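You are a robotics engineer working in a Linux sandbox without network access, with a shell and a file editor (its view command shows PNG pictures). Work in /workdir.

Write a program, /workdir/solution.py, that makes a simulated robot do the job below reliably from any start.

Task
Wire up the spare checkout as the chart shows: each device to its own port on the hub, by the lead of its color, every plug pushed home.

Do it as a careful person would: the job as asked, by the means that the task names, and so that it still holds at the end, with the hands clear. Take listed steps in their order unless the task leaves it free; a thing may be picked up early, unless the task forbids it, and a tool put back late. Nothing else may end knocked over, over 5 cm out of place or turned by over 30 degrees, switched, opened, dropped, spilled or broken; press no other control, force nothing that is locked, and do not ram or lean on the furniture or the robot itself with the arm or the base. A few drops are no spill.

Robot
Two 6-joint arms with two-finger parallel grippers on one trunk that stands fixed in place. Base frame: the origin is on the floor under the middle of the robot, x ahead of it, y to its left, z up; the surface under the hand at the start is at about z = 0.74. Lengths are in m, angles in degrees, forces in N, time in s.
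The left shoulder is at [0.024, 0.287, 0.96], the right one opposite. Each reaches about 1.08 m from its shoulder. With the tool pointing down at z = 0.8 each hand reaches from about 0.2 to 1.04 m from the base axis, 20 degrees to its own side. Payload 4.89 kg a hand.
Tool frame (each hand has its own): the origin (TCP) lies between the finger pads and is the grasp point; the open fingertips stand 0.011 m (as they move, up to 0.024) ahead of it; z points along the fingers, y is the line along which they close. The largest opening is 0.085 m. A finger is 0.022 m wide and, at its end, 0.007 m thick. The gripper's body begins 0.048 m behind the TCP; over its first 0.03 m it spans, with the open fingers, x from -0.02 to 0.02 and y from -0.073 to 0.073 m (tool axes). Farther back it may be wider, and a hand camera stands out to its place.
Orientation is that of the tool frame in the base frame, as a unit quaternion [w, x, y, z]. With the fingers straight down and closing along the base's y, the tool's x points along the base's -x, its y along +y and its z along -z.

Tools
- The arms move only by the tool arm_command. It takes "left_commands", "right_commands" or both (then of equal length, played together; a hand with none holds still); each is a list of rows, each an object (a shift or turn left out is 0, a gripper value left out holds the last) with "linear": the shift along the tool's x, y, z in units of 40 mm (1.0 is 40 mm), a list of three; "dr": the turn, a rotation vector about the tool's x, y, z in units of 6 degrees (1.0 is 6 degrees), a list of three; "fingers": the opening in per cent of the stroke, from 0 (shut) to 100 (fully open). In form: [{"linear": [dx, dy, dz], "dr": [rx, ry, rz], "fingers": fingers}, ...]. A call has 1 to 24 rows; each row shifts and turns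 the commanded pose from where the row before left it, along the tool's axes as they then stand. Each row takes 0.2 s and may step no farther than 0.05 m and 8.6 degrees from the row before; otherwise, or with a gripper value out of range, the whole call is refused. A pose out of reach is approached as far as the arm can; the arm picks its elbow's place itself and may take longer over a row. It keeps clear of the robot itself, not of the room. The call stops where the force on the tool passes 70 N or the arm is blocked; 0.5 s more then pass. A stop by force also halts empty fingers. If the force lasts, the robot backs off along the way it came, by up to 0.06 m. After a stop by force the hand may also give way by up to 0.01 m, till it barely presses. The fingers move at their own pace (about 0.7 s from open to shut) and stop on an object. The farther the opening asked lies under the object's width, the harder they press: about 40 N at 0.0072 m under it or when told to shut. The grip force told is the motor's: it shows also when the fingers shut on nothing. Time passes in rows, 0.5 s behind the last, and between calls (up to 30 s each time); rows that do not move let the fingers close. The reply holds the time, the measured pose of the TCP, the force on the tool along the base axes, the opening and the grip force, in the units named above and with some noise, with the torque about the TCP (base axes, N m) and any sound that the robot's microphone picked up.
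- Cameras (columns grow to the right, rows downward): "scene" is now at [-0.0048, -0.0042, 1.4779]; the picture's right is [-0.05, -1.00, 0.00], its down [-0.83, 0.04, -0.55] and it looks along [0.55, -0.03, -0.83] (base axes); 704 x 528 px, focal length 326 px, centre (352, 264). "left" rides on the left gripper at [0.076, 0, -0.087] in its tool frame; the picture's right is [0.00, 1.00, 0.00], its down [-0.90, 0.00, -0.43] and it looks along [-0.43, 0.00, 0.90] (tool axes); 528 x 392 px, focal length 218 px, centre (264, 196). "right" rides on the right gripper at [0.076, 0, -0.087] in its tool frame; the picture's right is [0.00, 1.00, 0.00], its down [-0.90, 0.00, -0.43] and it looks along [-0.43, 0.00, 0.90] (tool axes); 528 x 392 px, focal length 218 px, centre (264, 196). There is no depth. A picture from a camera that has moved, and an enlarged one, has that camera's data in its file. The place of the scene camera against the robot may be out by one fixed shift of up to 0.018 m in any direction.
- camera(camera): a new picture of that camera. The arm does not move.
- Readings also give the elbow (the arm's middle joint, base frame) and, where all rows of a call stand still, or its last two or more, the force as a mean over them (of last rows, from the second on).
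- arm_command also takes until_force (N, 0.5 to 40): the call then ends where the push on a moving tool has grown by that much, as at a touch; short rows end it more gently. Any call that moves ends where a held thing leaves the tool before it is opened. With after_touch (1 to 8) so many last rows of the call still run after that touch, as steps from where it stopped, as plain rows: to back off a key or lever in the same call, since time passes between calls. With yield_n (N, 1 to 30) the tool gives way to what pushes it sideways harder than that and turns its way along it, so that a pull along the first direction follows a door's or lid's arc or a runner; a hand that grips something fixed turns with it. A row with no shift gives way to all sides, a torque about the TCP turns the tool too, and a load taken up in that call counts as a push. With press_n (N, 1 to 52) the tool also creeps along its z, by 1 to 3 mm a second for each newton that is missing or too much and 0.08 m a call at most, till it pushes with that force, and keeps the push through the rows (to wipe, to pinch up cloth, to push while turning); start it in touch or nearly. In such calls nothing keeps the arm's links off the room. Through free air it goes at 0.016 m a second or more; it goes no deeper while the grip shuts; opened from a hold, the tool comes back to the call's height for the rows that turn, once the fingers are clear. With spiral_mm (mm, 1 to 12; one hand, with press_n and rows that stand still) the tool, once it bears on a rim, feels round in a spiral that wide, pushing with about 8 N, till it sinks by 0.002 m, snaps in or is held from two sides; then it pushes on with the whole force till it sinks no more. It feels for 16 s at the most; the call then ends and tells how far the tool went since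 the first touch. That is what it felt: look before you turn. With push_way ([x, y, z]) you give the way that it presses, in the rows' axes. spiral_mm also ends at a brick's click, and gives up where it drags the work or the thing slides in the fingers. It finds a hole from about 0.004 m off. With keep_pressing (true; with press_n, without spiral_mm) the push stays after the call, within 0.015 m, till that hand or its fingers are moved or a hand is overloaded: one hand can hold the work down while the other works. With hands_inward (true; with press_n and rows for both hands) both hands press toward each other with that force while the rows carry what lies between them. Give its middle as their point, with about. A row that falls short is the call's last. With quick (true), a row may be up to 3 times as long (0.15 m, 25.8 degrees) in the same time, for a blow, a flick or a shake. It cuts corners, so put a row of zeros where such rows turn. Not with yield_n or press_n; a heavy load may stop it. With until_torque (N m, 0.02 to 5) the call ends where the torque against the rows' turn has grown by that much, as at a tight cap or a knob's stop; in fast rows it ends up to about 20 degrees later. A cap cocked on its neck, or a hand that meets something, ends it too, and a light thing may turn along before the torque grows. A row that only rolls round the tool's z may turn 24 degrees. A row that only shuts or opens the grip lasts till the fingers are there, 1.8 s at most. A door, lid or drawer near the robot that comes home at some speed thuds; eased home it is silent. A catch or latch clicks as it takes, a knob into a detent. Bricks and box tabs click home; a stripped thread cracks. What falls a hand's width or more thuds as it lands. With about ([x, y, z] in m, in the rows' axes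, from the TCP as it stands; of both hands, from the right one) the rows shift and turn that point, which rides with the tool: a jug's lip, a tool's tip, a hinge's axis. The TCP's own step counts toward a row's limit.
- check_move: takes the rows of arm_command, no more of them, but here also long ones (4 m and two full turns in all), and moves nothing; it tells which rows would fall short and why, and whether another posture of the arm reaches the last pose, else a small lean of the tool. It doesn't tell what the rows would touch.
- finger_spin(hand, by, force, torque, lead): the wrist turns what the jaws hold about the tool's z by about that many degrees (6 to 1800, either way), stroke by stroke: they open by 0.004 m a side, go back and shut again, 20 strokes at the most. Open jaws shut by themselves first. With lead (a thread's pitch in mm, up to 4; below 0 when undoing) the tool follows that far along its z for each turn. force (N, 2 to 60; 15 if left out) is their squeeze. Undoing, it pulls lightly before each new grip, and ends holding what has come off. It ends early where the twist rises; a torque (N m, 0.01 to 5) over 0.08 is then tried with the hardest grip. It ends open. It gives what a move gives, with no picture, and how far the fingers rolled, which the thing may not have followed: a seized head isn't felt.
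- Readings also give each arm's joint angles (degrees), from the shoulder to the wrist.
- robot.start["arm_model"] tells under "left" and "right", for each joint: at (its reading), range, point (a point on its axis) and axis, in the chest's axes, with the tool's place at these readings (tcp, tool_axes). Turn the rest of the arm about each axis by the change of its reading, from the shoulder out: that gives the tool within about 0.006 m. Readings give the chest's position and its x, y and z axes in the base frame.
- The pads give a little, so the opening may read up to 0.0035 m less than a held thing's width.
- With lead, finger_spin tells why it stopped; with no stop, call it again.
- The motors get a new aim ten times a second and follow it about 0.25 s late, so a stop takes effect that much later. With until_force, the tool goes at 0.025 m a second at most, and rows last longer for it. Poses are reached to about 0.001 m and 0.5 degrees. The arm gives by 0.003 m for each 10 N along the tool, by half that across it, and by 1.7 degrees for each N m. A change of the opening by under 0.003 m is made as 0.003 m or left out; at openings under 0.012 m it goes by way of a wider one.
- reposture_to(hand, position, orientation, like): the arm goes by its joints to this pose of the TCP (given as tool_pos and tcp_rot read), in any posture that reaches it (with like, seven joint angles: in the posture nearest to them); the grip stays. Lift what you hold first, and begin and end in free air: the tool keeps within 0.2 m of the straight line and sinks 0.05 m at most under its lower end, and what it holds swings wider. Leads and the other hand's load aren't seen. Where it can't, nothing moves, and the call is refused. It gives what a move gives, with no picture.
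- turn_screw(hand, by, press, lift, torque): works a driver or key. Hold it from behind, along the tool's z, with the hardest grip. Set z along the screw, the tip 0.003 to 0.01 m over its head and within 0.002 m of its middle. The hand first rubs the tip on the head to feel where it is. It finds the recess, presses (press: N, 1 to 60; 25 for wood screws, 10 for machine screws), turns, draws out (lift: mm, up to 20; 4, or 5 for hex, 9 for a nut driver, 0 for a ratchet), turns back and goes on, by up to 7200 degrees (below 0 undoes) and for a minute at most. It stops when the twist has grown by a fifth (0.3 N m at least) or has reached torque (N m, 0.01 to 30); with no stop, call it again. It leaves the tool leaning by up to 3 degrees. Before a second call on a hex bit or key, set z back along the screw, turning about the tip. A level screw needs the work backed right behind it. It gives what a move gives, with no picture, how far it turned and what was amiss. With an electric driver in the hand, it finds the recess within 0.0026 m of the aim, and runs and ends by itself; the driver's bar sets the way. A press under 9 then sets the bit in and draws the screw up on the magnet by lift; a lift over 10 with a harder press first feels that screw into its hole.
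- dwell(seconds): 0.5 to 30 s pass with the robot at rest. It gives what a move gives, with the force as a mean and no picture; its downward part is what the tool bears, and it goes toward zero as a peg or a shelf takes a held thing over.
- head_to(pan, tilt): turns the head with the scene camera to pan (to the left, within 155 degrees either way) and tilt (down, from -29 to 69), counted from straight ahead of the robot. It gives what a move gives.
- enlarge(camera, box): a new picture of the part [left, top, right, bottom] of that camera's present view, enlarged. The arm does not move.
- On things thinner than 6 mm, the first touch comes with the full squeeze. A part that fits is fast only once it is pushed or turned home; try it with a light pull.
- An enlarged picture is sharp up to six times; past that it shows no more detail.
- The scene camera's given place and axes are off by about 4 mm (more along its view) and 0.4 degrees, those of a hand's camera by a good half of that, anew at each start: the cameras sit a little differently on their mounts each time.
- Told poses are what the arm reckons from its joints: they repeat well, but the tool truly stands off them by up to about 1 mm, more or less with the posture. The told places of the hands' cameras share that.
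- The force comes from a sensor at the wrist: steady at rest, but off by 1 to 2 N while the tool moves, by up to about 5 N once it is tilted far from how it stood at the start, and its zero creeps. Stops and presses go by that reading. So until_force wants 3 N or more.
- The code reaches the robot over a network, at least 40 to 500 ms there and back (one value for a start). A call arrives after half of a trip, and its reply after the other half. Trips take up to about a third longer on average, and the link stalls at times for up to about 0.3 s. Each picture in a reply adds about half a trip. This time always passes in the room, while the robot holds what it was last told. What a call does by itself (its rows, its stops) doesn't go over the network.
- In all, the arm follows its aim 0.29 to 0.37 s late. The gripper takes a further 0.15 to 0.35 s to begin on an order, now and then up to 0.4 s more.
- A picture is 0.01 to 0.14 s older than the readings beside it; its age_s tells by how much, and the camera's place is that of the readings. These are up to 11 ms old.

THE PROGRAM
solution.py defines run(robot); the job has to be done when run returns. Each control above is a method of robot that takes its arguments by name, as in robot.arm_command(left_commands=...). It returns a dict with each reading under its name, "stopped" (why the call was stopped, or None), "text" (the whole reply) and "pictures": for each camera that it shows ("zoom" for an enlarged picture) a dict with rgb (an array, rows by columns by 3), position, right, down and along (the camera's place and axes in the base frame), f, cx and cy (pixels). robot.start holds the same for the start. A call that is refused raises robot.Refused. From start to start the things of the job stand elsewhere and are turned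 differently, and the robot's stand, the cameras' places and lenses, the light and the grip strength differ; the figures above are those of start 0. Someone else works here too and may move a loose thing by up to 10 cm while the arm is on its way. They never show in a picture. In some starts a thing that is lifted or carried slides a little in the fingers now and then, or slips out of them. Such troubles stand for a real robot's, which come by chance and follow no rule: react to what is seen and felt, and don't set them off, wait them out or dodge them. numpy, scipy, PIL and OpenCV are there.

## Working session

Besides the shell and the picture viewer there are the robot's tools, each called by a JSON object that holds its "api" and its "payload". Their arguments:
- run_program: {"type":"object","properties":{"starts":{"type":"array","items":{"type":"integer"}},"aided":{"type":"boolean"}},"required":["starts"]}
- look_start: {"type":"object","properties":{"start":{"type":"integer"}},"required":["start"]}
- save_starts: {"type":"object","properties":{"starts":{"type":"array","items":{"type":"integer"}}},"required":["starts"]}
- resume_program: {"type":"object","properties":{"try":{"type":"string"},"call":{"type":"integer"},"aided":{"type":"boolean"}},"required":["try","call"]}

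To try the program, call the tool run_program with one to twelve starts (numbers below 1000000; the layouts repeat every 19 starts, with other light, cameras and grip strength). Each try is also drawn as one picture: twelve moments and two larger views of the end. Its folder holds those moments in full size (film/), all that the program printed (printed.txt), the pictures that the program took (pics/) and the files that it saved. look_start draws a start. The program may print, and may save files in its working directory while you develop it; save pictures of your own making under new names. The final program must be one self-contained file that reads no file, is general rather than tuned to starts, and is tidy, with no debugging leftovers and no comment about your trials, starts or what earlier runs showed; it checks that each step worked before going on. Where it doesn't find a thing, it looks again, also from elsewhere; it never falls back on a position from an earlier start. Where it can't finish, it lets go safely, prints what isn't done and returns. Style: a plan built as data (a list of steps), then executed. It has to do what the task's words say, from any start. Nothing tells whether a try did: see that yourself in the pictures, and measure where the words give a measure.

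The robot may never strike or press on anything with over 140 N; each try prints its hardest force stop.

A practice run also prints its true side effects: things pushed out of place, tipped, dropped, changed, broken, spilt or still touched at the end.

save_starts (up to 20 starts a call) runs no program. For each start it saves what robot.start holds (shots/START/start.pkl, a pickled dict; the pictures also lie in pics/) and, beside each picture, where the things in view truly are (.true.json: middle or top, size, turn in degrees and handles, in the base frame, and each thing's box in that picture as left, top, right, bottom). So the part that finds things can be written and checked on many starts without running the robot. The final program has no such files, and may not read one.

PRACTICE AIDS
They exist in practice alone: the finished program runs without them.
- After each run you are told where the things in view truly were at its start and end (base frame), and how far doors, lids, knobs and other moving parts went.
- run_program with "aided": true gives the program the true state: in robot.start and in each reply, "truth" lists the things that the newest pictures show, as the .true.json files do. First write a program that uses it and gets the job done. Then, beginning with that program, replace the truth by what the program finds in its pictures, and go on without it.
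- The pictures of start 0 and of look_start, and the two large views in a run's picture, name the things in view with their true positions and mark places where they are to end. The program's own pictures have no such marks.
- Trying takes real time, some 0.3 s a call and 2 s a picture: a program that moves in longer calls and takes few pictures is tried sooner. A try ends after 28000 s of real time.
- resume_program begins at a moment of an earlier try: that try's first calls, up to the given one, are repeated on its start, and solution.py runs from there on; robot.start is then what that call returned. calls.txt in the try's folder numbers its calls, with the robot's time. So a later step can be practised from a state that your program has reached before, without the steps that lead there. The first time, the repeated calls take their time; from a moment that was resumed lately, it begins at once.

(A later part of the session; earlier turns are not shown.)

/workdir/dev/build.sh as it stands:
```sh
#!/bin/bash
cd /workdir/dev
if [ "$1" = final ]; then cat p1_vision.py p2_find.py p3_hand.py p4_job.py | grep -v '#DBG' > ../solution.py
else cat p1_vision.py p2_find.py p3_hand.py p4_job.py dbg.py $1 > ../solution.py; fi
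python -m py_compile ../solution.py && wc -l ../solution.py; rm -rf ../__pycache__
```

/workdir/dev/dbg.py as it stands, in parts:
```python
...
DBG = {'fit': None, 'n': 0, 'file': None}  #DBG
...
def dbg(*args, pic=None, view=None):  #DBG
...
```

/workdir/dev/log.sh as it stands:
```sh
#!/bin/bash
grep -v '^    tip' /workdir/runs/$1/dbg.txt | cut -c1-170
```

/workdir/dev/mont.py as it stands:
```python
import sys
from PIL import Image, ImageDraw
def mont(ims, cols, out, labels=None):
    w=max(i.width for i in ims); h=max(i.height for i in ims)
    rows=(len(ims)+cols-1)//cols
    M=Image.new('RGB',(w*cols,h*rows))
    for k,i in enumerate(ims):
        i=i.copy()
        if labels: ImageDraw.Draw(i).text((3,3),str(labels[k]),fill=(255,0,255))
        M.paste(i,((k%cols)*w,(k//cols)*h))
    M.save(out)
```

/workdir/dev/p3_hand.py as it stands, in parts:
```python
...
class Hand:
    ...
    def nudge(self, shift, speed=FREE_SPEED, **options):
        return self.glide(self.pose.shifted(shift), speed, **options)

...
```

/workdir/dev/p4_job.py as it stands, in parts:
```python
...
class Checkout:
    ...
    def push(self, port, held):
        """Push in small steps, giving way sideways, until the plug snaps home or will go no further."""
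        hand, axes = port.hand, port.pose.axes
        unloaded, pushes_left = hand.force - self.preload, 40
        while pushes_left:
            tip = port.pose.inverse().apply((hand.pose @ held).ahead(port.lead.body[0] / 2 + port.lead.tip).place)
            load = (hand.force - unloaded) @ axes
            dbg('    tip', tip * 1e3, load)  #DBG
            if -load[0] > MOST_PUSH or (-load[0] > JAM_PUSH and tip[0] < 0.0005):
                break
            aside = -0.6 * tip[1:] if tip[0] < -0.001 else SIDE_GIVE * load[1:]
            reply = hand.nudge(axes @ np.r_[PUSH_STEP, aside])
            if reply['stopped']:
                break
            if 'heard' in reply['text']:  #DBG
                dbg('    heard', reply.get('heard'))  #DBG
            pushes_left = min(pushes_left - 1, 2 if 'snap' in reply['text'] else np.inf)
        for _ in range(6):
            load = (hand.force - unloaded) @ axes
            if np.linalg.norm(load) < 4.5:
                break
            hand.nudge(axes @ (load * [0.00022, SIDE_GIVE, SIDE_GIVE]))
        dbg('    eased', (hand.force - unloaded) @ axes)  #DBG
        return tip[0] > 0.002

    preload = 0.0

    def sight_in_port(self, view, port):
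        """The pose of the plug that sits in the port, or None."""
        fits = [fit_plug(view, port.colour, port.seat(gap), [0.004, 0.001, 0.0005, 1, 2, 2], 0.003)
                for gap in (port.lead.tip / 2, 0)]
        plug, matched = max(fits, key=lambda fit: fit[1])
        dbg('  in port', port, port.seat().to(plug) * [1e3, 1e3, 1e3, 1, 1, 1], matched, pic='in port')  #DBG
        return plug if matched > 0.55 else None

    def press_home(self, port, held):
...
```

View /workdir/runs/008_start0/film.png

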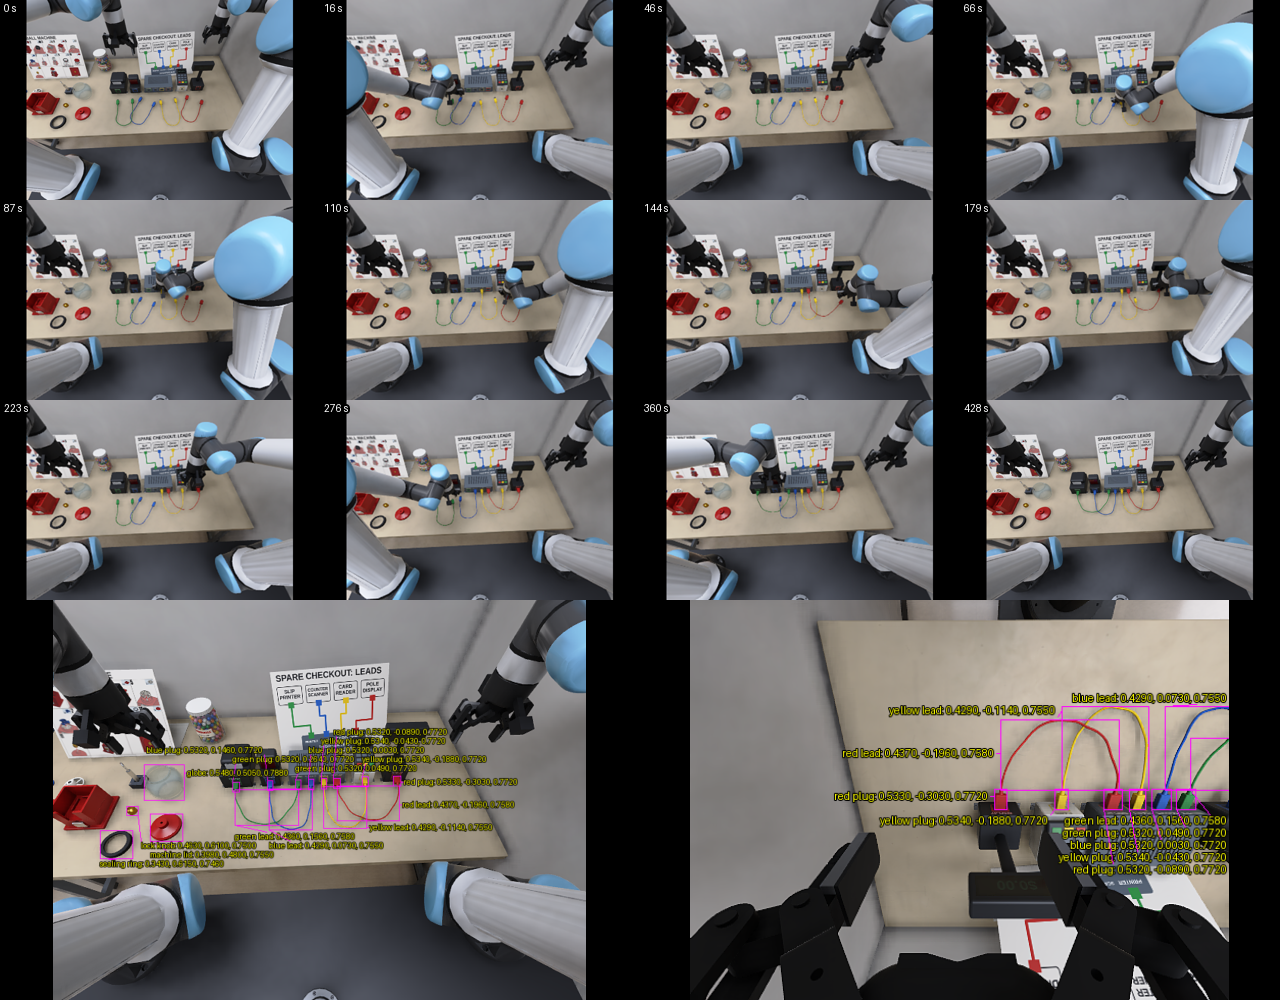

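```bash
cd /workdir; grep -B22 -A2 'eased \[15.9' runs/008_start0/dbg.txt; dev/log.sh 008_start0 | tail -22; head -c 600 runs/008_start0/calls.txt; ls -la --time-style=full-iso runs/008_start0/dbg | sed -n '4p;$p'
```

```text
  loose green (([477.2 262.4 746.5 | 0.0 0.0 37.5] 0.9612))
 <41>
examine green [475.6 262.5 745.9 | 0.2 -1.0 37.0] 1 <42>
  down [-0.35 -0.17 -0.19 0.25 0.03 0.03] [-1.20 0.50 0.40]
  shut 0.018 [-1.10 0.40 0.60]
  in hand [-1.16 -0.25 1.34 -0.18 1.54 0.08] 0.641 <43>
  in hand [-0.04 0.18 -0.01 0.13 -0.34 0.01] 0.6752 <44>
    tip [-4.60 -0.04 0.32] [0.00 0.00 0.00]
    tip [-3.54 -0.14 -0.24] [0.30 -0.60 0.00]
    tip [-1.74 -0.14 -0.14] [0.00 -0.30 -0.30]
    tip [-0.94 -0.24 0.26] [-0.90 -0.30 0.80]
    tip [-0.14 -0.44 0.26] [-3.30 -0.20 1.10]
    tip [0.38 -0.44 0.15] [-6.70 0.09 1.40]
    tip [0.74 -0.34 0.20] [-9.30 0.29 1.40]
    tip [2.46 -0.23 0.29] [-12.50 -1.21 1.50]
    tip [2.45 -0.28 0.38] [-15.80 0.59 2.60]
    tip [3.45 -0.23 0.48] [-15.60 -0.71 2.60]
    tip [3.43 -0.28 0.41] [-20.70 1.18 4.30]
    tip [3.41 -0.18 0.35] [-22.90 -0.42 2.40]
    heard snap
    tip [7.73 -0.03 0.01] [-15.90 -0.11 0.70]
    tip [7.79 -0.03 -0.04] [-20.20 1.58 1.20]
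    eased [15.90 -1.29 -15.70]
  in port the green port of the device [-0.42 -0.30 0.48 0.09 1.42 0.11] 0.9559 <45>
STEP connect the blue port of the device 1
  in hand [0.37 -0.09 0.11 0.18 -0.44 -0.17] 0.6709 <49>
    heard snap
    eased [-2.60 -0.60 -1.50]
  in port the blue port of the device [-0.22 0.32 0.15 0.16 -0.14 0.14] 0.9645 <50>
STEP check the green port of the device 1
  in port the green port of the device [-0.60 -0.86 0.45 -0.07 0.29 2.45] 0.9802 <51>
STEP check the blue port of the device 1
  in port the blue port of the device [-0.59 0.26 0.63 0.22 -0.46 0.14] 0.9901 <52>
STEP check the green port of the hub 1
  in port the green port of the hub [-0.03 0.27 0.43 0.38 -0.35 -0.27] 0.9804 <53>
STEP check the blue port of the hub 1
  in port the blue port of the hub [-0.59 0.43 0.35 0.20 -0.36 0.11] 1 <54>
STEP check the yellow port of the hub 1
  in port the yellow port of the hub [-0.14 0.18 0.60 0.03 -0.20 0.38] 0.9612 <55>
STEP check the red port of the hub 1
  in port the red port of the hub [-0.38 -0.13 0.64 -0.09 -0.12 0.83] 0.973 <56>
STEP check the yellow port of the device 1
  in port the yellow port of the device [-0.65 0.12 0.23 0.02 -0.44 0.26] 0.9903 <57>
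STEP check the red port of the device 1
  in port the red port of the device [-0.39 0.18 0.40 0.10 -0.03 -0.22] 0.9823 <58>
STEP park left 1
STEP park right 1
1 2.0 s arm_command
2 3.1 s arm_command
3 5.4 s arm_command
4 5.4 s camera
5 5.6 s enlarge
6 8.6 s arm_command
7 10.5 s arm_command
8 11.5 s dwell
9 11.6 s enlarge
10 13.4 s arm_command
11 14.4 s dwell
12 14.5 s enlarge
13 16.0 s arm_command
14 17.1 s dwell
15 17.2 s enlarge
16 18.5 s arm_command
17 19.6 s dwell
18 19.6 s enlarge
19 20.7 s arm_command
20 21.8 s dwell
21 21.9 s enlarge
22 22.8 s arm_command
23 24.1 s arm_command
24 25.3 s arm_command
25 28.0 s arm_command
26 29.8 s arm_command
27 31.5 s arm_command
28 32.6 s dwell
29 32.6 s enlarge
30 34.3 s arm_command
31 35.4 s dwell
32 35.4 -rw-r--r-- 1 agent agent 621534 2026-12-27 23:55:04.518570175 +0000 001.pkl
-rw-r--r-- 1 agent agent  54734 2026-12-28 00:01:37.037971619 +0000 058_in_port.jpg
```

```bash
cd /workdir; ls runs/008_start0 runs/008_start0/film; ls runs/008_start0/pics | head -4; python - <<'E'
s=open('dev/p4_job.py').read()
old=s[s.index("        for _ in range(6):\n            load ="):s.index("        return tip[0] > 0.002")]
new='''        for _ in range(4):
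            push = (unloaded - hand.force) @ axes[:, 0]
            dbg('    ease', (hand.force - unloaded) @ axes, hand.pose)  #DBG
            if push < 6:
                break
            hand.nudge(-0.00025 * (push - 2) * axes[:, 0])
'''
s=s.replace(old,new)
s=s.replace("""            if 'heard' in reply['text']:  #DBG
                dbg('    heard', reply.get('heard'))  #DBG
            pushes_left = min(pushes_left - 1, 2 if 'snap' in reply['text'] else np.inf)""","""            if reply.get('heard'): dbg('    heard', reply.get('heard'), load)  #DBG
            pushes_left = min(pushes_left - 1, 2 if 'snap' in reply.get('heard', '') else np.inf)""")
s=s.replace("hand.force - self.preload, 40","hand.force, 40").replace("    preload = 0.0\n\n","")
open('dev/p4_job.py','w').write(s)
E
dev/build.sh
```

```text
runs/008_start0:
calls.txt
dbg
dbg.txt
film
film.png
pics
printed.txt
solution.py

runs/008_start0/film:
00_0s.png
01_16s.png
02_46s.png
03_66s.png
04_87s.png
05_110s.png
06_144s.png
07_179s.png
08_223s.png
09_276s.png
10_360s.png
11_428s.png
000_left.json
000_left.png
000_right.json
000_right.png
970 ../solution.py
```

{"api": "run_program", "payload": {"starts": [1,2,4,5,6,7,8,10,13,14]}}

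```text
start 1: the program ran to its end; ended at 528 s after 424 calls; force stops 0; side effects: none; picture: runs/009_start1/film.png
truly, at the start (base frame, m): green lead middle [0.319, 0.15, 0.742]; green plug middle [0.406, 0.065, 0.746], turned -108.0 degrees; green plug middle [0.436, 0.169, 0.747], turned -110.0 degrees; blue lead middle [0.445, 0.191, 0.743]; blue plug middle [0.525, 0.102, 0.746], turned -112.0 degrees; blue plug middle [0.564, 0.199, 0.746], turned -112.0 degrees; yellow lead middle [0.371, -0.088, 0.743]; yellow plug middle [0.489, -0.059, 0.747], turned -102.0 degrees; yellow plug middle [0.467, -0.161, 0.747], turned -102.0 degrees; red lead middle [0.434, -0.376, 0.743]; red plug middle [0.509, -0.283, 0.746], turned -65.0 degrees; red plug middle [0.553, -0.377, 0.746], turned -65.0 degrees; globe middle [0.598, 0.505, 0.788], turned 90.0 degrees; wiring chart middle [0.848, -0.121, 0.873], turned -97.0 degrees; machine lid middle [0.448, 0.48, 0.755], turned 90.0 degrees
truly, at the end (base frame, m): green lead middle [0.487, 0.159, 0.758]; green plug middle [0.582, 0.049, 0.772], turned -90.0 degrees; green plug middle [0.582, 0.265, 0.772], turned -90.0 degrees; blue lead middle [0.479, 0.073, 0.755]; blue plug middle [0.582, 0.003, 0.772], turned -90.0 degrees; blue plug middle [0.582, 0.146, 0.772], turned -90.0 degrees; yellow lead middle [0.479, -0.116, 0.755]; yellow plug middle [0.584, -0.043, 0.772], turned -90.0 degrees; yellow plug middle [0.584, -0.188, 0.772], turned -90.0 degrees; red lead middle [0.487, -0.196, 0.758]; red plug middle [0.582, -0.089, 0.772], turned -89.0 degrees; red plug middle [0.582, -0.303, 0.772], turned -90.0 degrees; machine lid middle [0.448, 0.48, 0.755], turned 90.0 degrees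; globe middle [0.598, 0.505, 0.788], turned 90.0 degrees; sealing ring middle [0.393, 0.615, 0.746], turned 90.0 degrees; lock knob middle [0.513, 0.61, 0.75], turned 90.0 degrees
Done: all eight plugs are home.

start 2: the program ran to its end; ended at 630 s after 419 calls; force stops 0; side effects: none; picture: runs/009_start2/film.png
truly, at the start (base frame, m): green lead middle [0.426, 0.19, 0.743]; green plug middle [0.501, 0.097, 0.746], turned -115.0 degrees; green plug middle [0.545, 0.192, 0.746], turned -115.0 degrees; blue lead middle [0.484, 0.037, 0.743]; blue plug middle [0.581, -0.019, 0.746], turned -100.0 degrees; blue plug middle [0.6, 0.083, 0.746], turned -100.0 degrees; yellow lead middle [0.443, -0.167, 0.743]; yellow plug middle [0.562, -0.146, 0.747], turned -106.0 degrees; yellow plug middle [0.534, -0.246, 0.747], turned -106.0 degrees; red lead middle [0.43, -0.456, 0.743]; red plug middle [0.496, -0.357, 0.746], turned -60.0 degrees; red plug middle [0.549, -0.447, 0.746], turned -60.0 degrees; machine lid middle [0.498, 0.38, 0.755], turned 90.0 degrees; globe middle [0.648, 0.405, 0.788], turned 90.0 degrees; wiring chart middle [0.91, -0.044, 0.873], turned -90.0 degrees
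truly, at the end (base frame, m): green lead middle [0.537, 0.057, 0.757]; green plug middle [0.632, -0.051, 0.772], turned -90.0 degrees; green plug middle [0.632, 0.165, 0.772], turned -90.0 degrees; blue lead middle [0.53, -0.038, 0.755]; blue plug middle [0.632, -0.097, 0.772], turned -90.0 degrees; blue plug middle [0.632, 0.046, 0.772], turned -90.0 degrees; yellow lead middle [0.529, -0.216, 0.755]; yellow plug middle [0.634, -0.143, 0.772], turned -90.0 degrees; yellow plug middle [0.634, -0.288, 0.772], turned -90.0 degrees; red lead middle [0.537, -0.295, 0.758]; red plug middle [0.632, -0.189, 0.772], turned -90.0 degrees; red plug middle [0.632, -0.403, 0.772], turned -90.0 degrees; machine lid middle [0.498, 0.38, 0.755], turned 90.0 degrees; sealing ring middle [0.443, 0.515, 0.746], turned 90.0 degrees; globe middle [0.648, 0.405, 0.788], turned 90.0 degrees; lock knob middle [0.563, 0.51, 0.75], turned 90.0 degrees
Done: all eight plugs are home.

start 4: the program ran to its end; ended at 554 s after 425 calls; force stops 0; side effects: none; picture: runs/009_start4/film.png
truly, at the start (base frame, m): green lead middle [0.282, -0.038, 0.743]; green plug middle [0.405, -0.046, 0.746], turned -70.0 degrees; green plug middle [0.356, 0.051, 0.746], turned -69.0 degrees; blue lead middle [0.379, -0.083, 0.743]; blue plug middle [0.498, -0.087, 0.746], turned -66.0 degrees; blue plug middle [0.456, 0.008, 0.746], turned -67.0 degrees; yellow lead middle [0.37, -0.216, 0.743]; yellow plug middle [0.464, -0.139, 0.747], turned -76.0 degrees; yellow plug middle [0.488, -0.241, 0.747], turned -77.0 degrees; red lead middle [0.316, -0.317, 0.744]; red plug middle [0.394, -0.226, 0.746], turned -67.0 degrees; red plug middle [0.435, -0.322, 0.746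], turned -66.0 degrees; wiring chart middle [0.802, -0.178, 0.873], turned -88.0 degrees; globe middle [0.548, 0.405, 0.788], turned 90.0 degrees; gumball refill jar middle [0.828, 0.31, 0.815], turned -102.0 degrees; machine lid middle [0.398, 0.38, 0.755], turned 90.0 degrees
truly, at the end (base frame, m): green lead middle [0.437, 0.057, 0.758]; green plug middle [0.532, -0.051, 0.772], turned -90.0 degrees; green plug middle [0.532, 0.165, 0.772], turned -90.0 degrees; blue lead middle [0.429, -0.025, 0.755]; blue plug middle [0.532, -0.097, 0.772], turned -90.0 degrees; blue plug middle [0.532, 0.046, 0.772], turned -90.0 degrees; yellow lead middle [0.429, -0.216, 0.755]; yellow plug middle [0.534, -0.143, 0.772], turned -90.0 degrees; yellow plug middle [0.534, -0.288, 0.772], turned -90.0 degrees; red lead middle [0.437, -0.296, 0.758]; red plug middle [0.532, -0.189, 0.772], turned -90.0 degrees; red plug middle [0.532, -0.403, 0.772], turned -90.0 degrees; globe middle [0.548, 0.405, 0.788], turned 90.0 degrees; machine lid middle [0.398, 0.38, 0.755], turned 90.0 degrees; lock knob middle [0.463, 0.51, 0.75], turned 90.0 degrees; sealing ring middle [0.343, 0.515, 0.746], turned 90.0 degrees
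Done: all eight plugs are home.

start 5: the program ran to its end; ended at 505 s after 451 calls; force stops 0; side effects: none; picture: runs/009_start5/film.png
truly, at the start (base frame, m): green lead middle [0.366, 0.143, 0.743]; green plug middle [0.455, 0.064, 0.746], turned -105.0 degrees; green plug middle [0.483, 0.164, 0.746], turned -105.0 degrees; blue lead middle [0.309, -0.014, 0.743]; blue plug middle [0.379, -0.111, 0.746], turned -118.0 degrees; blue plug middle [0.428, -0.019, 0.746], turned -118.0 degrees; yellow lead middle [0.386, -0.055, 0.748]; yellow plug middle [0.503, -0.043, 0.747], turned -110.0 degrees; yellow plug middle [0.467, -0.141, 0.747], turned -110.0 degrees; red lead middle [0.365, -0.243, 0.743]; red plug middle [0.478, -0.206, 0.746], turned -98.0 degrees; red plug middle [0.464, -0.309, 0.746], turned -98.0 degrees; wiring chart middle [0.807, 0.059, 0.873], turned -96.0 degrees; globe middle [0.548, 0.505, 0.788], turned 90.0 degrees; gumball refill jar middle [0.828, 0.41, 0.815], turned -102.0 degrees; machine lid middle [0.398, 0.48, 0.755], turned 90.0 degrees
truly, at the end (base frame, m): green lead middle [0.437, 0.156, 0.755]; green plug middle [0.532, 0.049, 0.772], turned -90.0 degrees; green plug middle [0.532, 0.265, 0.772], turned -89.0 degrees; blue lead middle [0.454, 0.028, 0.76]; blue plug middle [0.532, 0.003, 0.772], turned -90.0 degrees; blue plug middle [0.532, 0.146, 0.772], turned -89.0 degrees; yellow lead middle [0.446, -0.08, 0.758]; yellow plug middle [0.534, -0.043, 0.772], turned -90.0 degrees; yellow plug middle [0.534, -0.188, 0.772], turned -90.0 degrees; red lead middle [0.437, -0.196, 0.755]; red plug middle [0.532, -0.089, 0.772], turned -90.0 degrees; red plug middle [0.532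, -0.303, 0.772], turned -91.0 degrees; machine lid middle [0.398, 0.48, 0.755], turned 90.0 degrees; globe middle [0.548, 0.505, 0.788], turned 90.0 degrees; lock knob middle [0.463, 0.61, 0.75], turned 90.0 degrees; sealing ring middle [0.343, 0.615, 0.746], turned 90.0 degrees
connect, attempt 1: something lies in the way of the fingers at the yellow plug
Done: all eight plugs are home.

start 6: the program ran to its end; ended at 537 s after 431 calls; force stops 0; side effects: none; picture: runs/009_start6/film.png
truly, at the start (base frame, m): green lead middle [0.298, 0.225, 0.743]; green plug middle [0.41, 0.185, 0.746], turned -84.0 degrees; green plug middle [0.399, 0.289, 0.746], turned -84.0 degrees; blue lead middle [0.371, 0.09, 0.743]; blue plug middle [0.472, 0.026, 0.746], turned -96.0 degrees; blue plug middle [0.483, 0.13, 0.746], turned -96.0 degrees; yellow lead middle [0.321, -0.043, 0.743]; yellow plug middle [0.397, 0.051, 0.747], turned -64.0 degrees; yellow plug middle [0.442, -0.043, 0.747], turned -64.0 degrees; red lead middle [0.267, -0.15, 0.742]; red plug middle [0.381, -0.117, 0.746], turned -100.0 degrees; red plug middle [0.364, -0.22, 0.746], turned -100.0 degrees; globe middle [0.548, 0.505, 0.788], turned 90.0 degrees; gumball refill jar middle [0.828, 0.41, 0.815], turned -102.0 degrees; wiring chart middle [0.826, 0.059, 0.873], turned -89.0 degrees; machine lid middle [0.398, 0.48, 0.755], turned 90.0 degrees
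truly, at the end (base frame, m): green lead middle [0.437, 0.157, 0.758]; green plug middle [0.532, 0.049, 0.772], turned -90.0 degrees; green plug middle [0.531, 0.265, 0.772], turned -90.0 degrees; blue lead middle [0.429, 0.074, 0.755]; blue plug middle [0.532, 0.003, 0.772], turned -90.0 degrees; blue plug middle [0.532, 0.146, 0.772], turned -90.0 degrees; yellow lead middle [0.429, -0.116, 0.755]; yellow plug middle [0.534, -0.043, 0.772], turned -90.0 degrees; yellow plug middle [0.534, -0.188, 0.772], turned -90.0 degrees; red lead middle [0.437, -0.196, 0.756]; red plug middle [0.532, -0.089, 0.772], turned -90.0 degrees; red plug middle [0.532, -0.303, 0.772], turned -90.0 degrees; machine lid middle [0.398, 0.48, 0.755], turned 90.0 degrees; globe middle [0.548, 0.505, 0.788], turned 90.0 degrees; lock knob middle [0.463, 0.61, 0.75], turned 90.0 degrees; sealing ring middle [0.343, 0.615, 0.746], turned 90.0 degrees
Done: all eight plugs are home.

start 7: the program ran to its end; ended at 650 s after 568 calls; force stops 0; side effects: none; picture: runs/009_start7/film.png
truly, at the start (base frame, m): green lead middle [0.4, 0.181, 0.743]; green plug middle [0.519, 0.183, 0.746], turned -63.0 degrees; green plug middle [0.472, 0.276, 0.746], turned -63.0 degrees; blue lead middle [0.422, 0.037, 0.743]; blue plug middle [0.518, -0.034, 0.746], turned -101.0 degrees; blue plug middle [0.537, 0.068, 0.746], turned -101.0 degrees; yellow lead middle [0.398, -0.177, 0.743]; yellow plug middle [0.501, -0.114, 0.747], turned -84.0 degrees; yellow plug middle [0.511, -0.218, 0.747], turned -84.0 degrees; red lead middle [0.327, -0.3, 0.742]; red plug middle [0.431, -0.242, 0.746], turned -87.0 degrees; red plug middle [0.437, -0.346, 0.746], turned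 -87.0 degrees; wiring chart middle [0.85, -0.079, 0.873], turned -94.0 degrees; globe middle [0.598, 0.455, 0.788], turned 90.0 degrees; machine lid middle [0.448, 0.43, 0.755], turned 90.0 degrees
truly, at the end (base frame, m): green lead middle [0.487, 0.106, 0.758]; green plug middle [0.582, -0.001, 0.772], turned -90.0 degrees; green plug middle [0.582, 0.215, 0.772], turned -90.0 degrees; blue lead middle [0.479, 0.025, 0.754]; blue plug middle [0.582, -0.047, 0.771], turned -90.0 degrees; blue plug middle [0.582, 0.096, 0.772], turned -90.0 degrees; yellow lead middle [0.479, -0.164, 0.755]; yellow plug middle [0.585, -0.093, 0.772], turned -90.0 degrees; yellow plug middle [0.584, -0.238, 0.772], turned -90.0 degrees; red lead middle [0.487, -0.246, 0.758]; red plug middle [0.582, -0.139, 0.772], turned -89.0 degrees; red plug middle [0.583, -0.352, 0.772], turned -90.0 degrees; machine lid middle [0.448, 0.43, 0.755], turned 90.0 degrees; globe middle [0.598, 0.455, 0.788], turned 90.0 degrees; sealing ring middle [0.393, 0.565, 0.746], turned 90.0 degrees; lock knob middle [0.513, 0.56, 0.75], turned 90.0 degrees
Not done: no plug is home in the blue port of the hub.

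start 8: the program ran to its end; ended at 517 s after 453 calls; force stops 0; side effects: none; picture: runs/009_start8/film.png
truly, at the start (base frame, m): green lead middle [0.388, 0.205, 0.743]; green plug middle [0.482, 0.131, 0.746], turned -102.0 degrees; green plug middle [0.504, 0.232, 0.746], turned -102.0 degrees; blue lead middle [0.39, 0.058, 0.744]; blue plug middle [0.475, -0.024, 0.746], turned -107.0 degrees; blue plug middle [0.508, 0.075, 0.746], turned -108.0 degrees; yellow lead middle [0.379, -0.031, 0.743]; yellow plug middle [0.483, 0.023, 0.747], turned -94.0 degrees; yellow plug middle [0.493, -0.084, 0.747], turned -90.0 degrees; red lead middle [0.347, -0.316, 0.743]; red plug middle [0.463, -0.288, 0.746], turned -102.0 degrees; red plug middle [0.441, -0.39, 0.746], turned -102.0 degrees; wiring chart middle [0.84, -0.123, 0.873], turned -94.0 degrees
truly, at the end (base frame, m): green lead middle [0.487, 0.107, 0.757]; green plug middle [0.582, -0.001, 0.772], turned -90.0 degrees; green plug middle [0.582, 0.215, 0.772], turned -90.0 degrees; blue lead middle [0.479, 0.019, 0.757]; blue plug middle [0.582, -0.048, 0.773], turned -86.0 degrees; blue plug middle [0.582, 0.096, 0.772], turned -90.0 degrees; yellow lead middle [0.52, -0.123, 0.762]; yellow plug middle [0.584, -0.092, 0.771], turned -92.0 degrees; yellow plug middle [0.584, -0.238, 0.772], turned -91.0 degrees; red lead middle [0.488, -0.245, 0.755]; red plug middle [0.582, -0.139, 0.772], turned -90.0 degrees; red plug middle [0.583, -0.353, 0.772], turned -91.0 degrees; machine lid middle [0.448, 0.43, 0.755], turned 90.0 degrees; globe middle [0.598, 0.455, 0.788], turned 90.0 degrees; sealing ring middle [0.393, 0.565, 0.746], turned 90.0 degrees; lock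 knob middle [0.513, 0.56, 0.75], turned 90.0 degrees
connect, attempt 1: the right hand stopped in row 3 (right hand): the held thing left the tool; the commanded pose is now the measured one
Done: all eight plugs are home.

start 10: the program ran to its end; ended at 622 s after 454 calls; force stops 0; side effects: none; picture: runs/009_start10/film.png
truly, at the start (base frame, m): green lead middle [0.346, 0.083, 0.74]; green plug middle [0.465, 0.076, 0.746], turned -68.0 degrees; green plug middle [0.425, 0.172, 0.746], turned -67.0 degrees; blue lead middle [0.495, 0.045, 0.743]; blue plug middle [0.605, -0.001, 0.746], turned -87.0 degrees; blue plug middle [0.599, 0.103, 0.746], turned -87.0 degrees; yellow lead middle [0.412, -0.062, 0.743]; yellow plug middle [0.53, -0.037, 0.747], turned -103.0 degrees; yellow plug middle [0.506, -0.138, 0.747], turned -103.0 degrees; red lead middle [0.478, -0.268, 0.743]; red plug middle [0.574, -0.197, 0.746], turned -79.0 degrees; red plug middle [0.594, -0.299, 0.746], turned -79.0 degrees
truly, at the end (base frame, m): green lead middle [0.537, 0.157, 0.758]; green plug middle [0.632, 0.049, 0.772], turned -90.0 degrees; green plug middle [0.632, 0.265, 0.772], turned -90.0 degrees; blue lead middle [0.529, 0.075, 0.755]; blue plug middle [0.632, 0.003, 0.772], turned -90.0 degrees; blue plug middle [0.632, 0.146, 0.772], turned -90.0 degrees; yellow lead middle [0.529, -0.114, 0.755]; yellow plug middle [0.634, -0.043, 0.772], turned -90.0 degrees; yellow plug middle [0.634, -0.188, 0.772], turned -90.0 degrees; red lead middle [0.536, -0.199, 0.757]; red plug middle [0.631, -0.09, 0.772], turned -86.0 degrees; red plug middle [0.633, -0.303, 0.772], turned -90.0 degrees; machine lid middle [0.498, 0.48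, 0.755], turned 90.0 degrees; globe middle [0.648, 0.505, 0.788], turned 90.0 degrees; sealing ring middle [0.443, 0.615, 0.746], turned 90.0 degrees; lock knob middle [0.563, 0.61, 0.75], turned 90.0 degrees
Done: all eight plugs are home.

start 13: the program ran to its end; ended at 425 s after 422 calls; force stops 0; side effects: none; picture: runs/009_start13/film.png
truly, at the start (base frame, m): green lead middle [0.361, 0.269, 0.743]; green plug middle [0.462, 0.205, 0.746], turned -97.0 degrees; green plug middle [0.474, 0.308, 0.746], turned -97.0 degrees; blue lead middle [0.388, 0.052, 0.743]; blue plug middle [0.499, 0.008, 0.746], turned -85.0 degrees; blue plug middle [0.491, 0.112, 0.746], turned -86.0 degrees; yellow lead middle [0.385, -0.018, 0.744]; yellow plug middle [0.486, 0.049, 0.747], turned -81.0 degrees; yellow plug middle [0.5, -0.054, 0.747], turned -84.0 degrees; red lead middle [0.346, -0.225, 0.743]; red plug middle [0.464, -0.21, 0.746], turned -108.0 degrees; red plug middle [0.431, -0.308, 0.746], turned -108.0 degrees; wiring chart middle [0.802, 0.037, 0.873], turned -91.0 degrees; gumball refill jar middle [0.828, 0.41, 0.815], turned -102.0 degrees; globe middle [0.548, 0.505, 0.788], turned 90.0 degrees
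truly, at the end (base frame, m): green lead middle [0.437, 0.157, 0.757]; green plug middle [0.532, 0.049, 0.772], turned -90.0 degrees; green plug middle [0.532, 0.265, 0.772], turned -90.0 degrees; blue lead middle [0.429, 0.074, 0.755]; blue plug middle [0.532, 0.003, 0.772], turned -90.0 degrees; blue plug middle [0.532, 0.146, 0.772], turned -90.0 degrees; yellow lead middle [0.429, -0.116, 0.755]; yellow plug middle [0.534, -0.043, 0.772], turned -90.0 degrees; yellow plug middle [0.534, -0.188, 0.772], turned -90.0 degrees; red lead middle [0.437, -0.196, 0.756]; red plug middle [0.532, -0.089, 0.772], turned -90.0 degrees; red plug middle [0.532, -0.303, 0.772], turned -90.0 degrees; machine lid middle [0.398, 0.48, 0.755], turned 90.0 degrees; globe middle [0.548, 0.505, 0.788], turned 90.0 degrees; lock knob middle [0.463, 0.61, 0.75], turned 90.0 degrees; sealing ring middle [0.343, 0.615, 0.746], turned 90.0 degrees
Done: all eight plugs are home.

start 14: the program ran to its end; ended at 448 s after 442 calls; force stops 0; side effects: none; picture: runs/009_start14/film.png
truly, at the start (base frame, m): green lead middle [0.426, 0.161, 0.743]; green plug middle [0.501, 0.072, 0.746], turned -108.0 degrees; green plug middle [0.548, 0.172, 0.746], turned -112.0 degrees; blue lead middle [0.369, 0.07, 0.744]; blue plug middle [0.481, 0.025, 0.746], turned -86.0 degrees; blue plug middle [0.47, 0.133, 0.746], turned -86.0 degrees; yellow lead middle [0.405, -0.112, 0.743]; yellow plug middle [0.497, -0.033, 0.747], turned -75.0 degrees; yellow plug middle [0.524, -0.134, 0.747], turned -75.0 degrees; red lead middle [0.36, -0.235, 0.743]; red plug middle [0.474, -0.201, 0.746], turned -99.0 degrees; red plug middle [0.457, -0.304, 0.746], turned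 -99.0 degrees; gumball refill jar middle [0.878, 0.41, 0.815], turned -102.0 degrees; globe middle [0.598, 0.505, 0.788], turned 90.0 degrees; wiring chart middle [0.881, 0.08, 0.873], turned -89.0 degrees; center rod middle [0.633, 0.625, 0.799], turned 90.0 degrees
truly, at the end (base frame, m): green lead middle [0.488, 0.157, 0.755]; green plug middle [0.582, 0.049, 0.772], turned -90.0 degrees; green plug middle [0.582, 0.265, 0.772], turned -90.0 degrees; blue lead middle [0.479, 0.074, 0.755]; blue plug middle [0.582, 0.003, 0.772], turned -90.0 degrees; blue plug middle [0.582, 0.146, 0.772], turned -90.0 degrees; yellow lead middle [0.479, -0.114, 0.755]; yellow plug middle [0.584, -0.043, 0.772], turned -90.0 degrees; yellow plug middle [0.584, -0.188, 0.772], turned -90.0 degrees; red lead middle [0.487, -0.196, 0.758]; red plug middle [0.582, -0.089, 0.772], turned -89.0 degrees; red plug middle [0.582, -0.303, 0.772], turned -91.0 degrees; machine lid middle [0.448, 0.48, 0.755], turned 90.0 degrees; globe middle [0.598, 0.505, 0.788], turned 90.0 degrees; sealing ring middle [0.393, 0.615, 0.746], turned 90.0 degrees; lock knob middle [0.513, 0.61, 0.75], turned 90.0 degrees
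connect, attempt 1: the left hand stopped in row 3 (left hand): the held thing left the tool; the commanded pose is now the measured one
Done: all eight plugs are home.
```

```bash
cd /workdir; grep -n 'blue port of the hub' runs/009_start7/dbg.txt | cut -c1-150; awk '/STEP connect the blue port of the hub/{c++} c==1' runs/009_start7/dbg.txt | head -32 | cut -c1-150; for s in 8 14; do echo == $s; grep -B5 -A10 TROUBLE runs/009_start$s/dbg.txt | grep -v '    tip' | cut -c1-190; done
```

```text
12:STEP measure the blue port of the hub 1
13:port the blue port of the hub [598.6 -46.6 772.5 | -0.0 -0.0 0.1] 1 <5>
55:STEP connect the blue port of the hub 1
81:  in port the blue port of the hub [-0.34 0.18 -0.09 -0.05 -0.43 -0.05] 0.9517 <20>
249:STEP check the blue port of the hub 1
250:  in port the blue port of the hub [-1.31 0.07 0.58 0.12 -0.58 0.00] 0.9808 <56>
259:STEP connect the blue port of the hub 1
260:  in port the blue port of the hub [-1.23 -0.10 0.77 0.17 -0.62 0.04] 0.9904 <61>
287:  in port the blue port of the hub [-0.91 -0.07 -0.14 -0.26 -1.46 -0.10] 0.9338 <63>
294:STEP check the blue port of the hub 1
295:  in port the blue port of the hub [-1.56 0.17 0.56 -0.07 -1.73 0.11] 0.9717 <67>
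306:STEP connect the blue port of the hub 1
307:  in port the blue port of the hub [-1.43 -0.01 0.41 -0.10 -1.95 0.05] 0.981 <73>
335:  in port the blue port of the hub [-1.03 0.14 -0.14 -0.54 -1.77 -0.10] 0.9603 <75>
342:STEP check the blue port of the hub 1
343:  in port the blue port of the hub [-1.81 0.06 0.49 -0.26 -1.69 -0.04] 0.981 <79>
STEP connect the blue port of the hub 1
  loose blue (([523.4 -34.3 746.5 | 0.0 0.0 -7.5] 0.8572))
 <16>
examine blue [519.7 -34.1 746.1 | -0.1 0.3 -11.0] 1 <17>
  down [-0.22 -0.40 -0.02 -0.07 -0.04 -0.22] [-0.30 0.10 1.60]
  shut 0.0179 [-0.60 0.20 1.40]
  in hand [-1.33 -0.78 1.05 -0.13 0.60 0.68] 0.677 <18>
  in hand [-0.71 -0.24 0.04 -0.10 0.13 -0.27] 0.6708 <19>
    tip [-5.24 -0.32 -0.33] [0.00 0.00 0.00]
    tip [-3.18 0.07 -0.58] [0.00 0.30 0.30]
    tip [-2.58 -0.03 0.52] [-0.20 0.30 -0.30]
    tip [-1.29 -0.23 0.51] [-3.40 0.70 0.30]
    tip [-0.79 -0.22 0.41] [-5.00 -0.49 2.20]
    tip [-0.17 -0.18 0.30] [-7.10 -0.49 1.50]
    tip [0.15 -0.18 0.20] [-10.30 -0.09 1.50]
    tip [1.25 0.02 0.30] [-12.00 0.32 1.90]
    tip [1.41 0.02 0.24] [-14.50 0.72 2.30]
    tip [2.47 -0.33 0.29] [-17.40 1.32 3.20]
    tip [2.53 -0.33 0.23] [-20.00 1.73 3.90]
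    tip [2.64 -0.33 0.23] [-22.40 -0.57 3.90]
    heard snap [-22.40 -0.57 3.90]
    tip [6.99 0.11 0.28] [-17.80 -0.08 1.70]
    tip [6.99 0.16 0.28] [-20.50 0.93 2.10]
    ease [-26.20 -0.26 2.70] [579.0 -46.0 793.2 | 179.4 14.8 179.8]
    ease [-8.80 -1.79 -0.20] [578.9 -46.0 793.1 | 179.6 15.1 179.8]
    ease [-3.10 -2.50 -1.10] [578.8 -45.9 793.0 | 179.7 15.4 179.9]
  in port the blue port of the hub [-0.34 0.18 -0.09 -0.05 -0.43 -0.05] 0.9517 <20>
STEP connect the green port of the hub 1
  loose green (([523.4 183.1 746.5 | 0.0 0.0 22.5] 0.9142) ([475.4 277.1 746.5 | 0.0 0.0 30.0] 0.884))
 <21>
examine green [521.3 184.2 744.7 | -0.0 -1.0 26.9] 1 <22>
  down [0.06 -0.09 0.73 -0.16 0.37 0.05] [-0.60 0.10 1.70]
== 8
examine yellow [480.6 25.1 747.3 | -0.0 0.2 52.9] 1 <27>
  down [-0.40 -0.03 0.24 0.08 -0.09 -0.04] [0.40 -0.10 -0.70]
  shut 0.0161 [0.30 -0.10 -0.60]
  in hand [-0.13 0.05 0.73 0.12 0.53 -0.10] 0.6299 <28>
  stopped: stopped in row 3 (right hand): the held thing left the tool; the commanded pose is now the measured one [477.0 20.9 813.3 | -179.9 14.9 -127.0] [0.10 0.00 -1.10]
TROUBLE the right hand stopped in row 3 (right hand): the held thing left the tool; the commanded pose is now the measured one
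STEP connect the yellow port of the hub 2
  loose yellow (([488.5 30.1 747.5 | 0.0 0.0 60.0] 0.9883))
 <29>
examine yellow [488.3 30.2 747.4 | 0.2 0.1 60.1] 1 <30>
  down [0.18 -0.37 0.30 0.08 -0.19 -0.08] [0.40 -0.30 -1.30]
  shut 0.0161 [0.30 -0.30 -0.90]
  in hand [-0.01 -0.73 0.51 -0.40 0.71 -0.06] 0.634 <31>
  in hand [-0.24 0.15 0.33 -0.10 0.20 0.39] 0.634 <32>
== 14
examine green [503.2 70.5 745.5 | 0.1 0.4 -32.4] 1 <42>
  down [-0.22 -0.38 -0.65 -0.15 0.13 -0.12] [1.60 0.30 1.90]
  shut 0.0179 [1.20 0.10 1.80]
  in hand [-0.88 -0.03 1.33 -0.12 0.68 0.05] 0.6352 <43>
  stopped: stopped in row 3 (left hand): the held thing left the tool; the commanded pose is now the measured one [497.9 73.4 815.4 | 179.9 14.4 147.7] [1.20 0.80 1.40]
TROUBLE the left hand stopped in row 3 (left hand): the held thing left the tool; the commanded pose is now the measured one
STEP connect the green port of the hub 2
  loose green (([517.5 70.1 746.5 | 0.0 0.0 -30.0] 0.9401))
 <44>
examine green [516.1 69.5 745.5 | -0.2 0.3 -34.0] 1 <45>
  down [-0.21 0.67 0.07 0.00 -0.36 0.18] [0.70 -0.50 1.30]
  shut 0.0179 [0.60 0.10 1.10]
  in hand [-1.19 1.05 1.50 0.19 0.75 0.26] 0.6415 <46>
  in hand [0.49 0.12 -0.20 0.03 -0.31 -0.11] 0.6708 <47>
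```

```bash
cd /workdir; cat > dev/pics.py <<'E'
import sys,glob; sys.path.insert(0,'/workdir/dev')
from mont import *
# usage: pics.py cols scale run:idx,idx ...
cols,scale=int(sys.argv[1]),float(sys.argv[2]); ims=[];labels=[]
for a in sys.argv[3:]:
    run,idx=a.split(':')
    for i in idx.split(','):
        if i=='end': f=sorted(glob.glob(f'/workdir/runs/{run}/film/*.png'))[-1]; im=Image.open(f).convert('RGB').crop((180,170,540,400)).resize((528,337),Image.LANCZOS)
        else: f=glob.glob(f'/workdir/runs/{run}/dbg/{int(i):03d}_*.jpg')[0]; im=Image.open(f)
        ims.append(im.resize((int(im.width*scale),int(im.height*scale)),Image.LANCZOS)); labels.append(run+' '+f.split('/')[-1])
mont(ims,cols,'/workdir/dev/a.png',labels)
E
python dev/pics.py 3 1 009_start5:end 009_start8:end 009_start10:end 009_start14:end 009_start7:end 009_start4:end
```

```text
(no output)
```

View /workdir/dev/a.png

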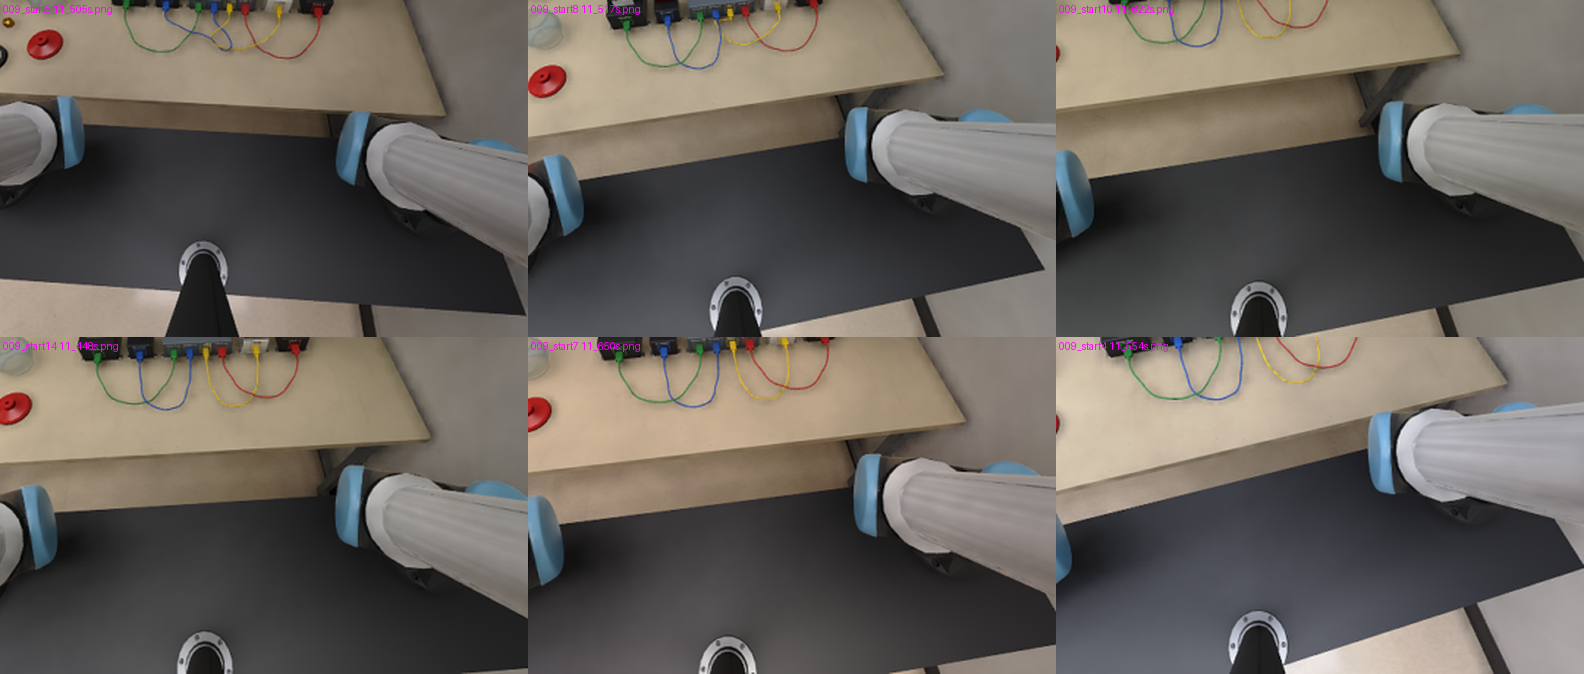

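```bash
cd /workdir; cat > dev/stats.py <<'E'
import sys,re,glob,numpy as np
np.set_printoptions(linewidth=200,suppress=True,precision=2)
num=lambda s:[float(x) for x in re.findall(r'-?\d+\.?\d*(?:e-?\d+)?',s)]
A=[];B=[];P=[];H=[]
for d in sorted(sum([glob.glob(f'/workdir/runs/{a}*') for a in sys.argv[1:]],[])):
    step='';tips=[];name=d.split('/')[-1]
    for l in open(d+'/dbg.txt'):
        if l.startswith('STEP'): step=l.strip(); tips=[]
        if l.startswith('    tip'): tips.append(num(l))
        if l.startswith('  in hand'): H.append(num(l)[:7])
        if l.startswith('    ease') and tips:
            t=np.array(tips); k=np.argmin(abs(t[:,0]-0.5))
            P.append((-t[:,3].min(),t[-1,0]-(12 if 'yellow' in step else 8),abs(t[:,4]).max(),abs(t[:,5]).max(),max([-r[3] for r in t if r[0]<0.5]),len(t))); tips=[]
        if l.startswith('  in port'):
            v=num(l)[:7]; (B if 'check' in step else A).append(v)
            if abs(v[5])>1.8 or abs(v[4])>1.8 or v[0]<-1.1 or v[6]<.85: print(name,step[5:14],l.strip()[8:])
for n,X in (('after push',A),('check',B),('push: max, last depth, side, up, early, steps',P),('in hand',H)):
    X=np.array(X); print(n,len(X)); print('  mean',X.mean(0),'\n  min ',X.min(0),'\n  max ',X.max(0))
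E
python dev/stats.py 009 008; grep -h 'ease' runs/009*/dbg.txt | python -c "
import sys,re
for l in sys.stdin:
    v=[float(x) for x in re.findall(r'-?\d+\.\d+',l)]
    if v[0]>2 or abs(v[1])>5 or abs(v[2])>6: print(l.rstrip())"; grep -h calibrate runs/009*/dbg.txt | grep -v STEP | cut -c1-70
```

```text
008_start0 check the the green port of the device [-0.60 -0.86 0.45 -0.07 0.29 2.45] 0.9802 <51>
009_start1 check the the blue port of the device [-1.17 0.12 0.56 0.35 -0.09 0.09] 0.9808 <56>
009_start10 check the the red port of the hub [-1.26 -1.13 0.19 0.14 -0.47 3.82] 0.9375 <57>
009_start10 connect t the red port of the hub [-1.13 -1.36 0.07 0.11 -0.42 3.87] 0.9292 <60>
009_start10 check the the blue port of the hub [-1.16 0.19 0.56 0.17 -0.57 0.09] 1 <64>
009_start10 check the the red port of the hub [-1.13 -1.19 0.04 0.16 -0.55 3.85] 0.9279 <66>
009_start2 connect t the red port of the device [0.63 -0.16 0.09 -0.09 0.22 -0.03] 0.8344 <30>
009_start7 check the the blue port of the device [-1.12 0.23 0.61 -0.06 0.14 0.06] 0.9806 <54>
009_start7 check the the blue port of the hub [-1.31 0.07 0.58 0.12 -0.58 0.00] 0.9808 <56>
009_start7 connect t the blue port of the hub [-1.23 -0.10 0.77 0.17 -0.62 0.04] 0.9904 <61>
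    ease [-16.69 -1.19 10.10] [527.0 -303.2 792.9 | -179.3 14.1 -179.8]
    ease [7.40 -0.36 -13.20] [526.8 -303.2 793.2 | -179.4 14.6 -179.8]
    ease [5.78 -2.93 -21.60] [527.7 -403.0 793.5 | 179.6 14.2 179.8]
    ease [-9.49 1.05 7.00] [527.4 265.2 793.0 | 179.3 15.4 -179.9]
    ease [11.60 -0.23 -16.80] [527.2 -302.6 793.8 | -179.5 14.9 -179.8]
    ease [-13.90 1.29 15.30] [526.7 265.1 793.2 | -179.9 15.4 179.5]
    ease [9.20 -1.30 -9.80] [525.8 265.3 793.4 | -179.9 15.7 179.5]
    ease [-9.41 -5.69 -5.50] [581.4 -46.1 790.4 | 180.0 13.8 180.0]
    ease [-2.91 -5.30 -8.20] [581.3 -46.1 790.3 | 179.9 14.1 180.0]
    ease [-2.71 -6.80 -8.40] [581.1 -45.9 790.9 | -179.7 14.1 179.9]
calibrate left [0.16 0.74 0.43] 0.9493 [1.13 1.02 0.86] <1>
calibrate right [-0.01 -0.23 -2.38] 0.9627 [1.13 1.03 0.84] <6>
calibrate left [-2.38 -2.09 1.23] 0.9859 [1.10 1.03 0.87] <1>
calibrate right [0.66 1.12 0.96] 0.9712 [1.11 1.03 0.86] <6>
calibrate left [0.40 -1.08 5.21] 0.8993 [1.12 1.02 0.86] <1>
calibrate right [-0.12 -0.50 0.86] 0.9571 [1.10 1.03 0.87] <6>
calibrate left [-1.27 1.82 -1.54] 0.9478 [1.16 1.01 0.83] <1>
calibrate right [0.74 0.22 -1.78] 0.9926 [1.12 1.03 0.85] <6>
calibrate left [0.60 0.60 0.00] 0.9781 [1.09 1.02 0.89] <1>
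calibrate right [-2.05 0.29 4.35] 0.9795 [1.12 1.02 0.87] <6>
calibrate left [2.42 0.87 0.06] 1 [1.08 1.01 0.91] <1>
calibrate right [0.30 -0.74 -2.79] 0.9478 [1.17 0.99 0.83] <6>
calibrate left [1.05 -0.04 0.57] 1 [1.09 1.02 0.89] <1>
calibrate right [-1.21 1.88 2.89] 0.993 [1.11 1.01 0.87] <6>
calibrate left [-2.02 0.22 1.56] 0.9433 [1.17 1.02 0.82] <1>
calibrate right [0.69 -1.05 -0.50] 1 [1.18 1.01 0.81] <6>
calibrate left [0.75 -3.07 0.89] 0.9437 [1.14 1.02 0.84] <1>
calibrate right [-1.39 1.52 -1.79] 0.9403 [1.12 1.01 0.86] <6>
calibrate left [-0.73 -0.77 1.30] 1 [1.10 1.02 0.87] <1>
calibrate right [0.07 1.42 -2.87] 1 [1.09 1.03 0.88] <6>Traceback (most recent call last):
  File "/workdir/dev/stats.py", line 13, in <module>
    P.append((-t[:,3].min(),t[-1,0]-(12 if 'yellow' in step else 8),abs(t[:,4]).max(),abs(t[:,5]).max(),max([-r[3] for r in t if r[0]<0.5]),len(t))); tips=[]
                                                                                                        ~~~^^^^^^^^^^^^^^^^^^^^^^^^^^^^^^^^
ValueError: max() iterable argument is empty
```

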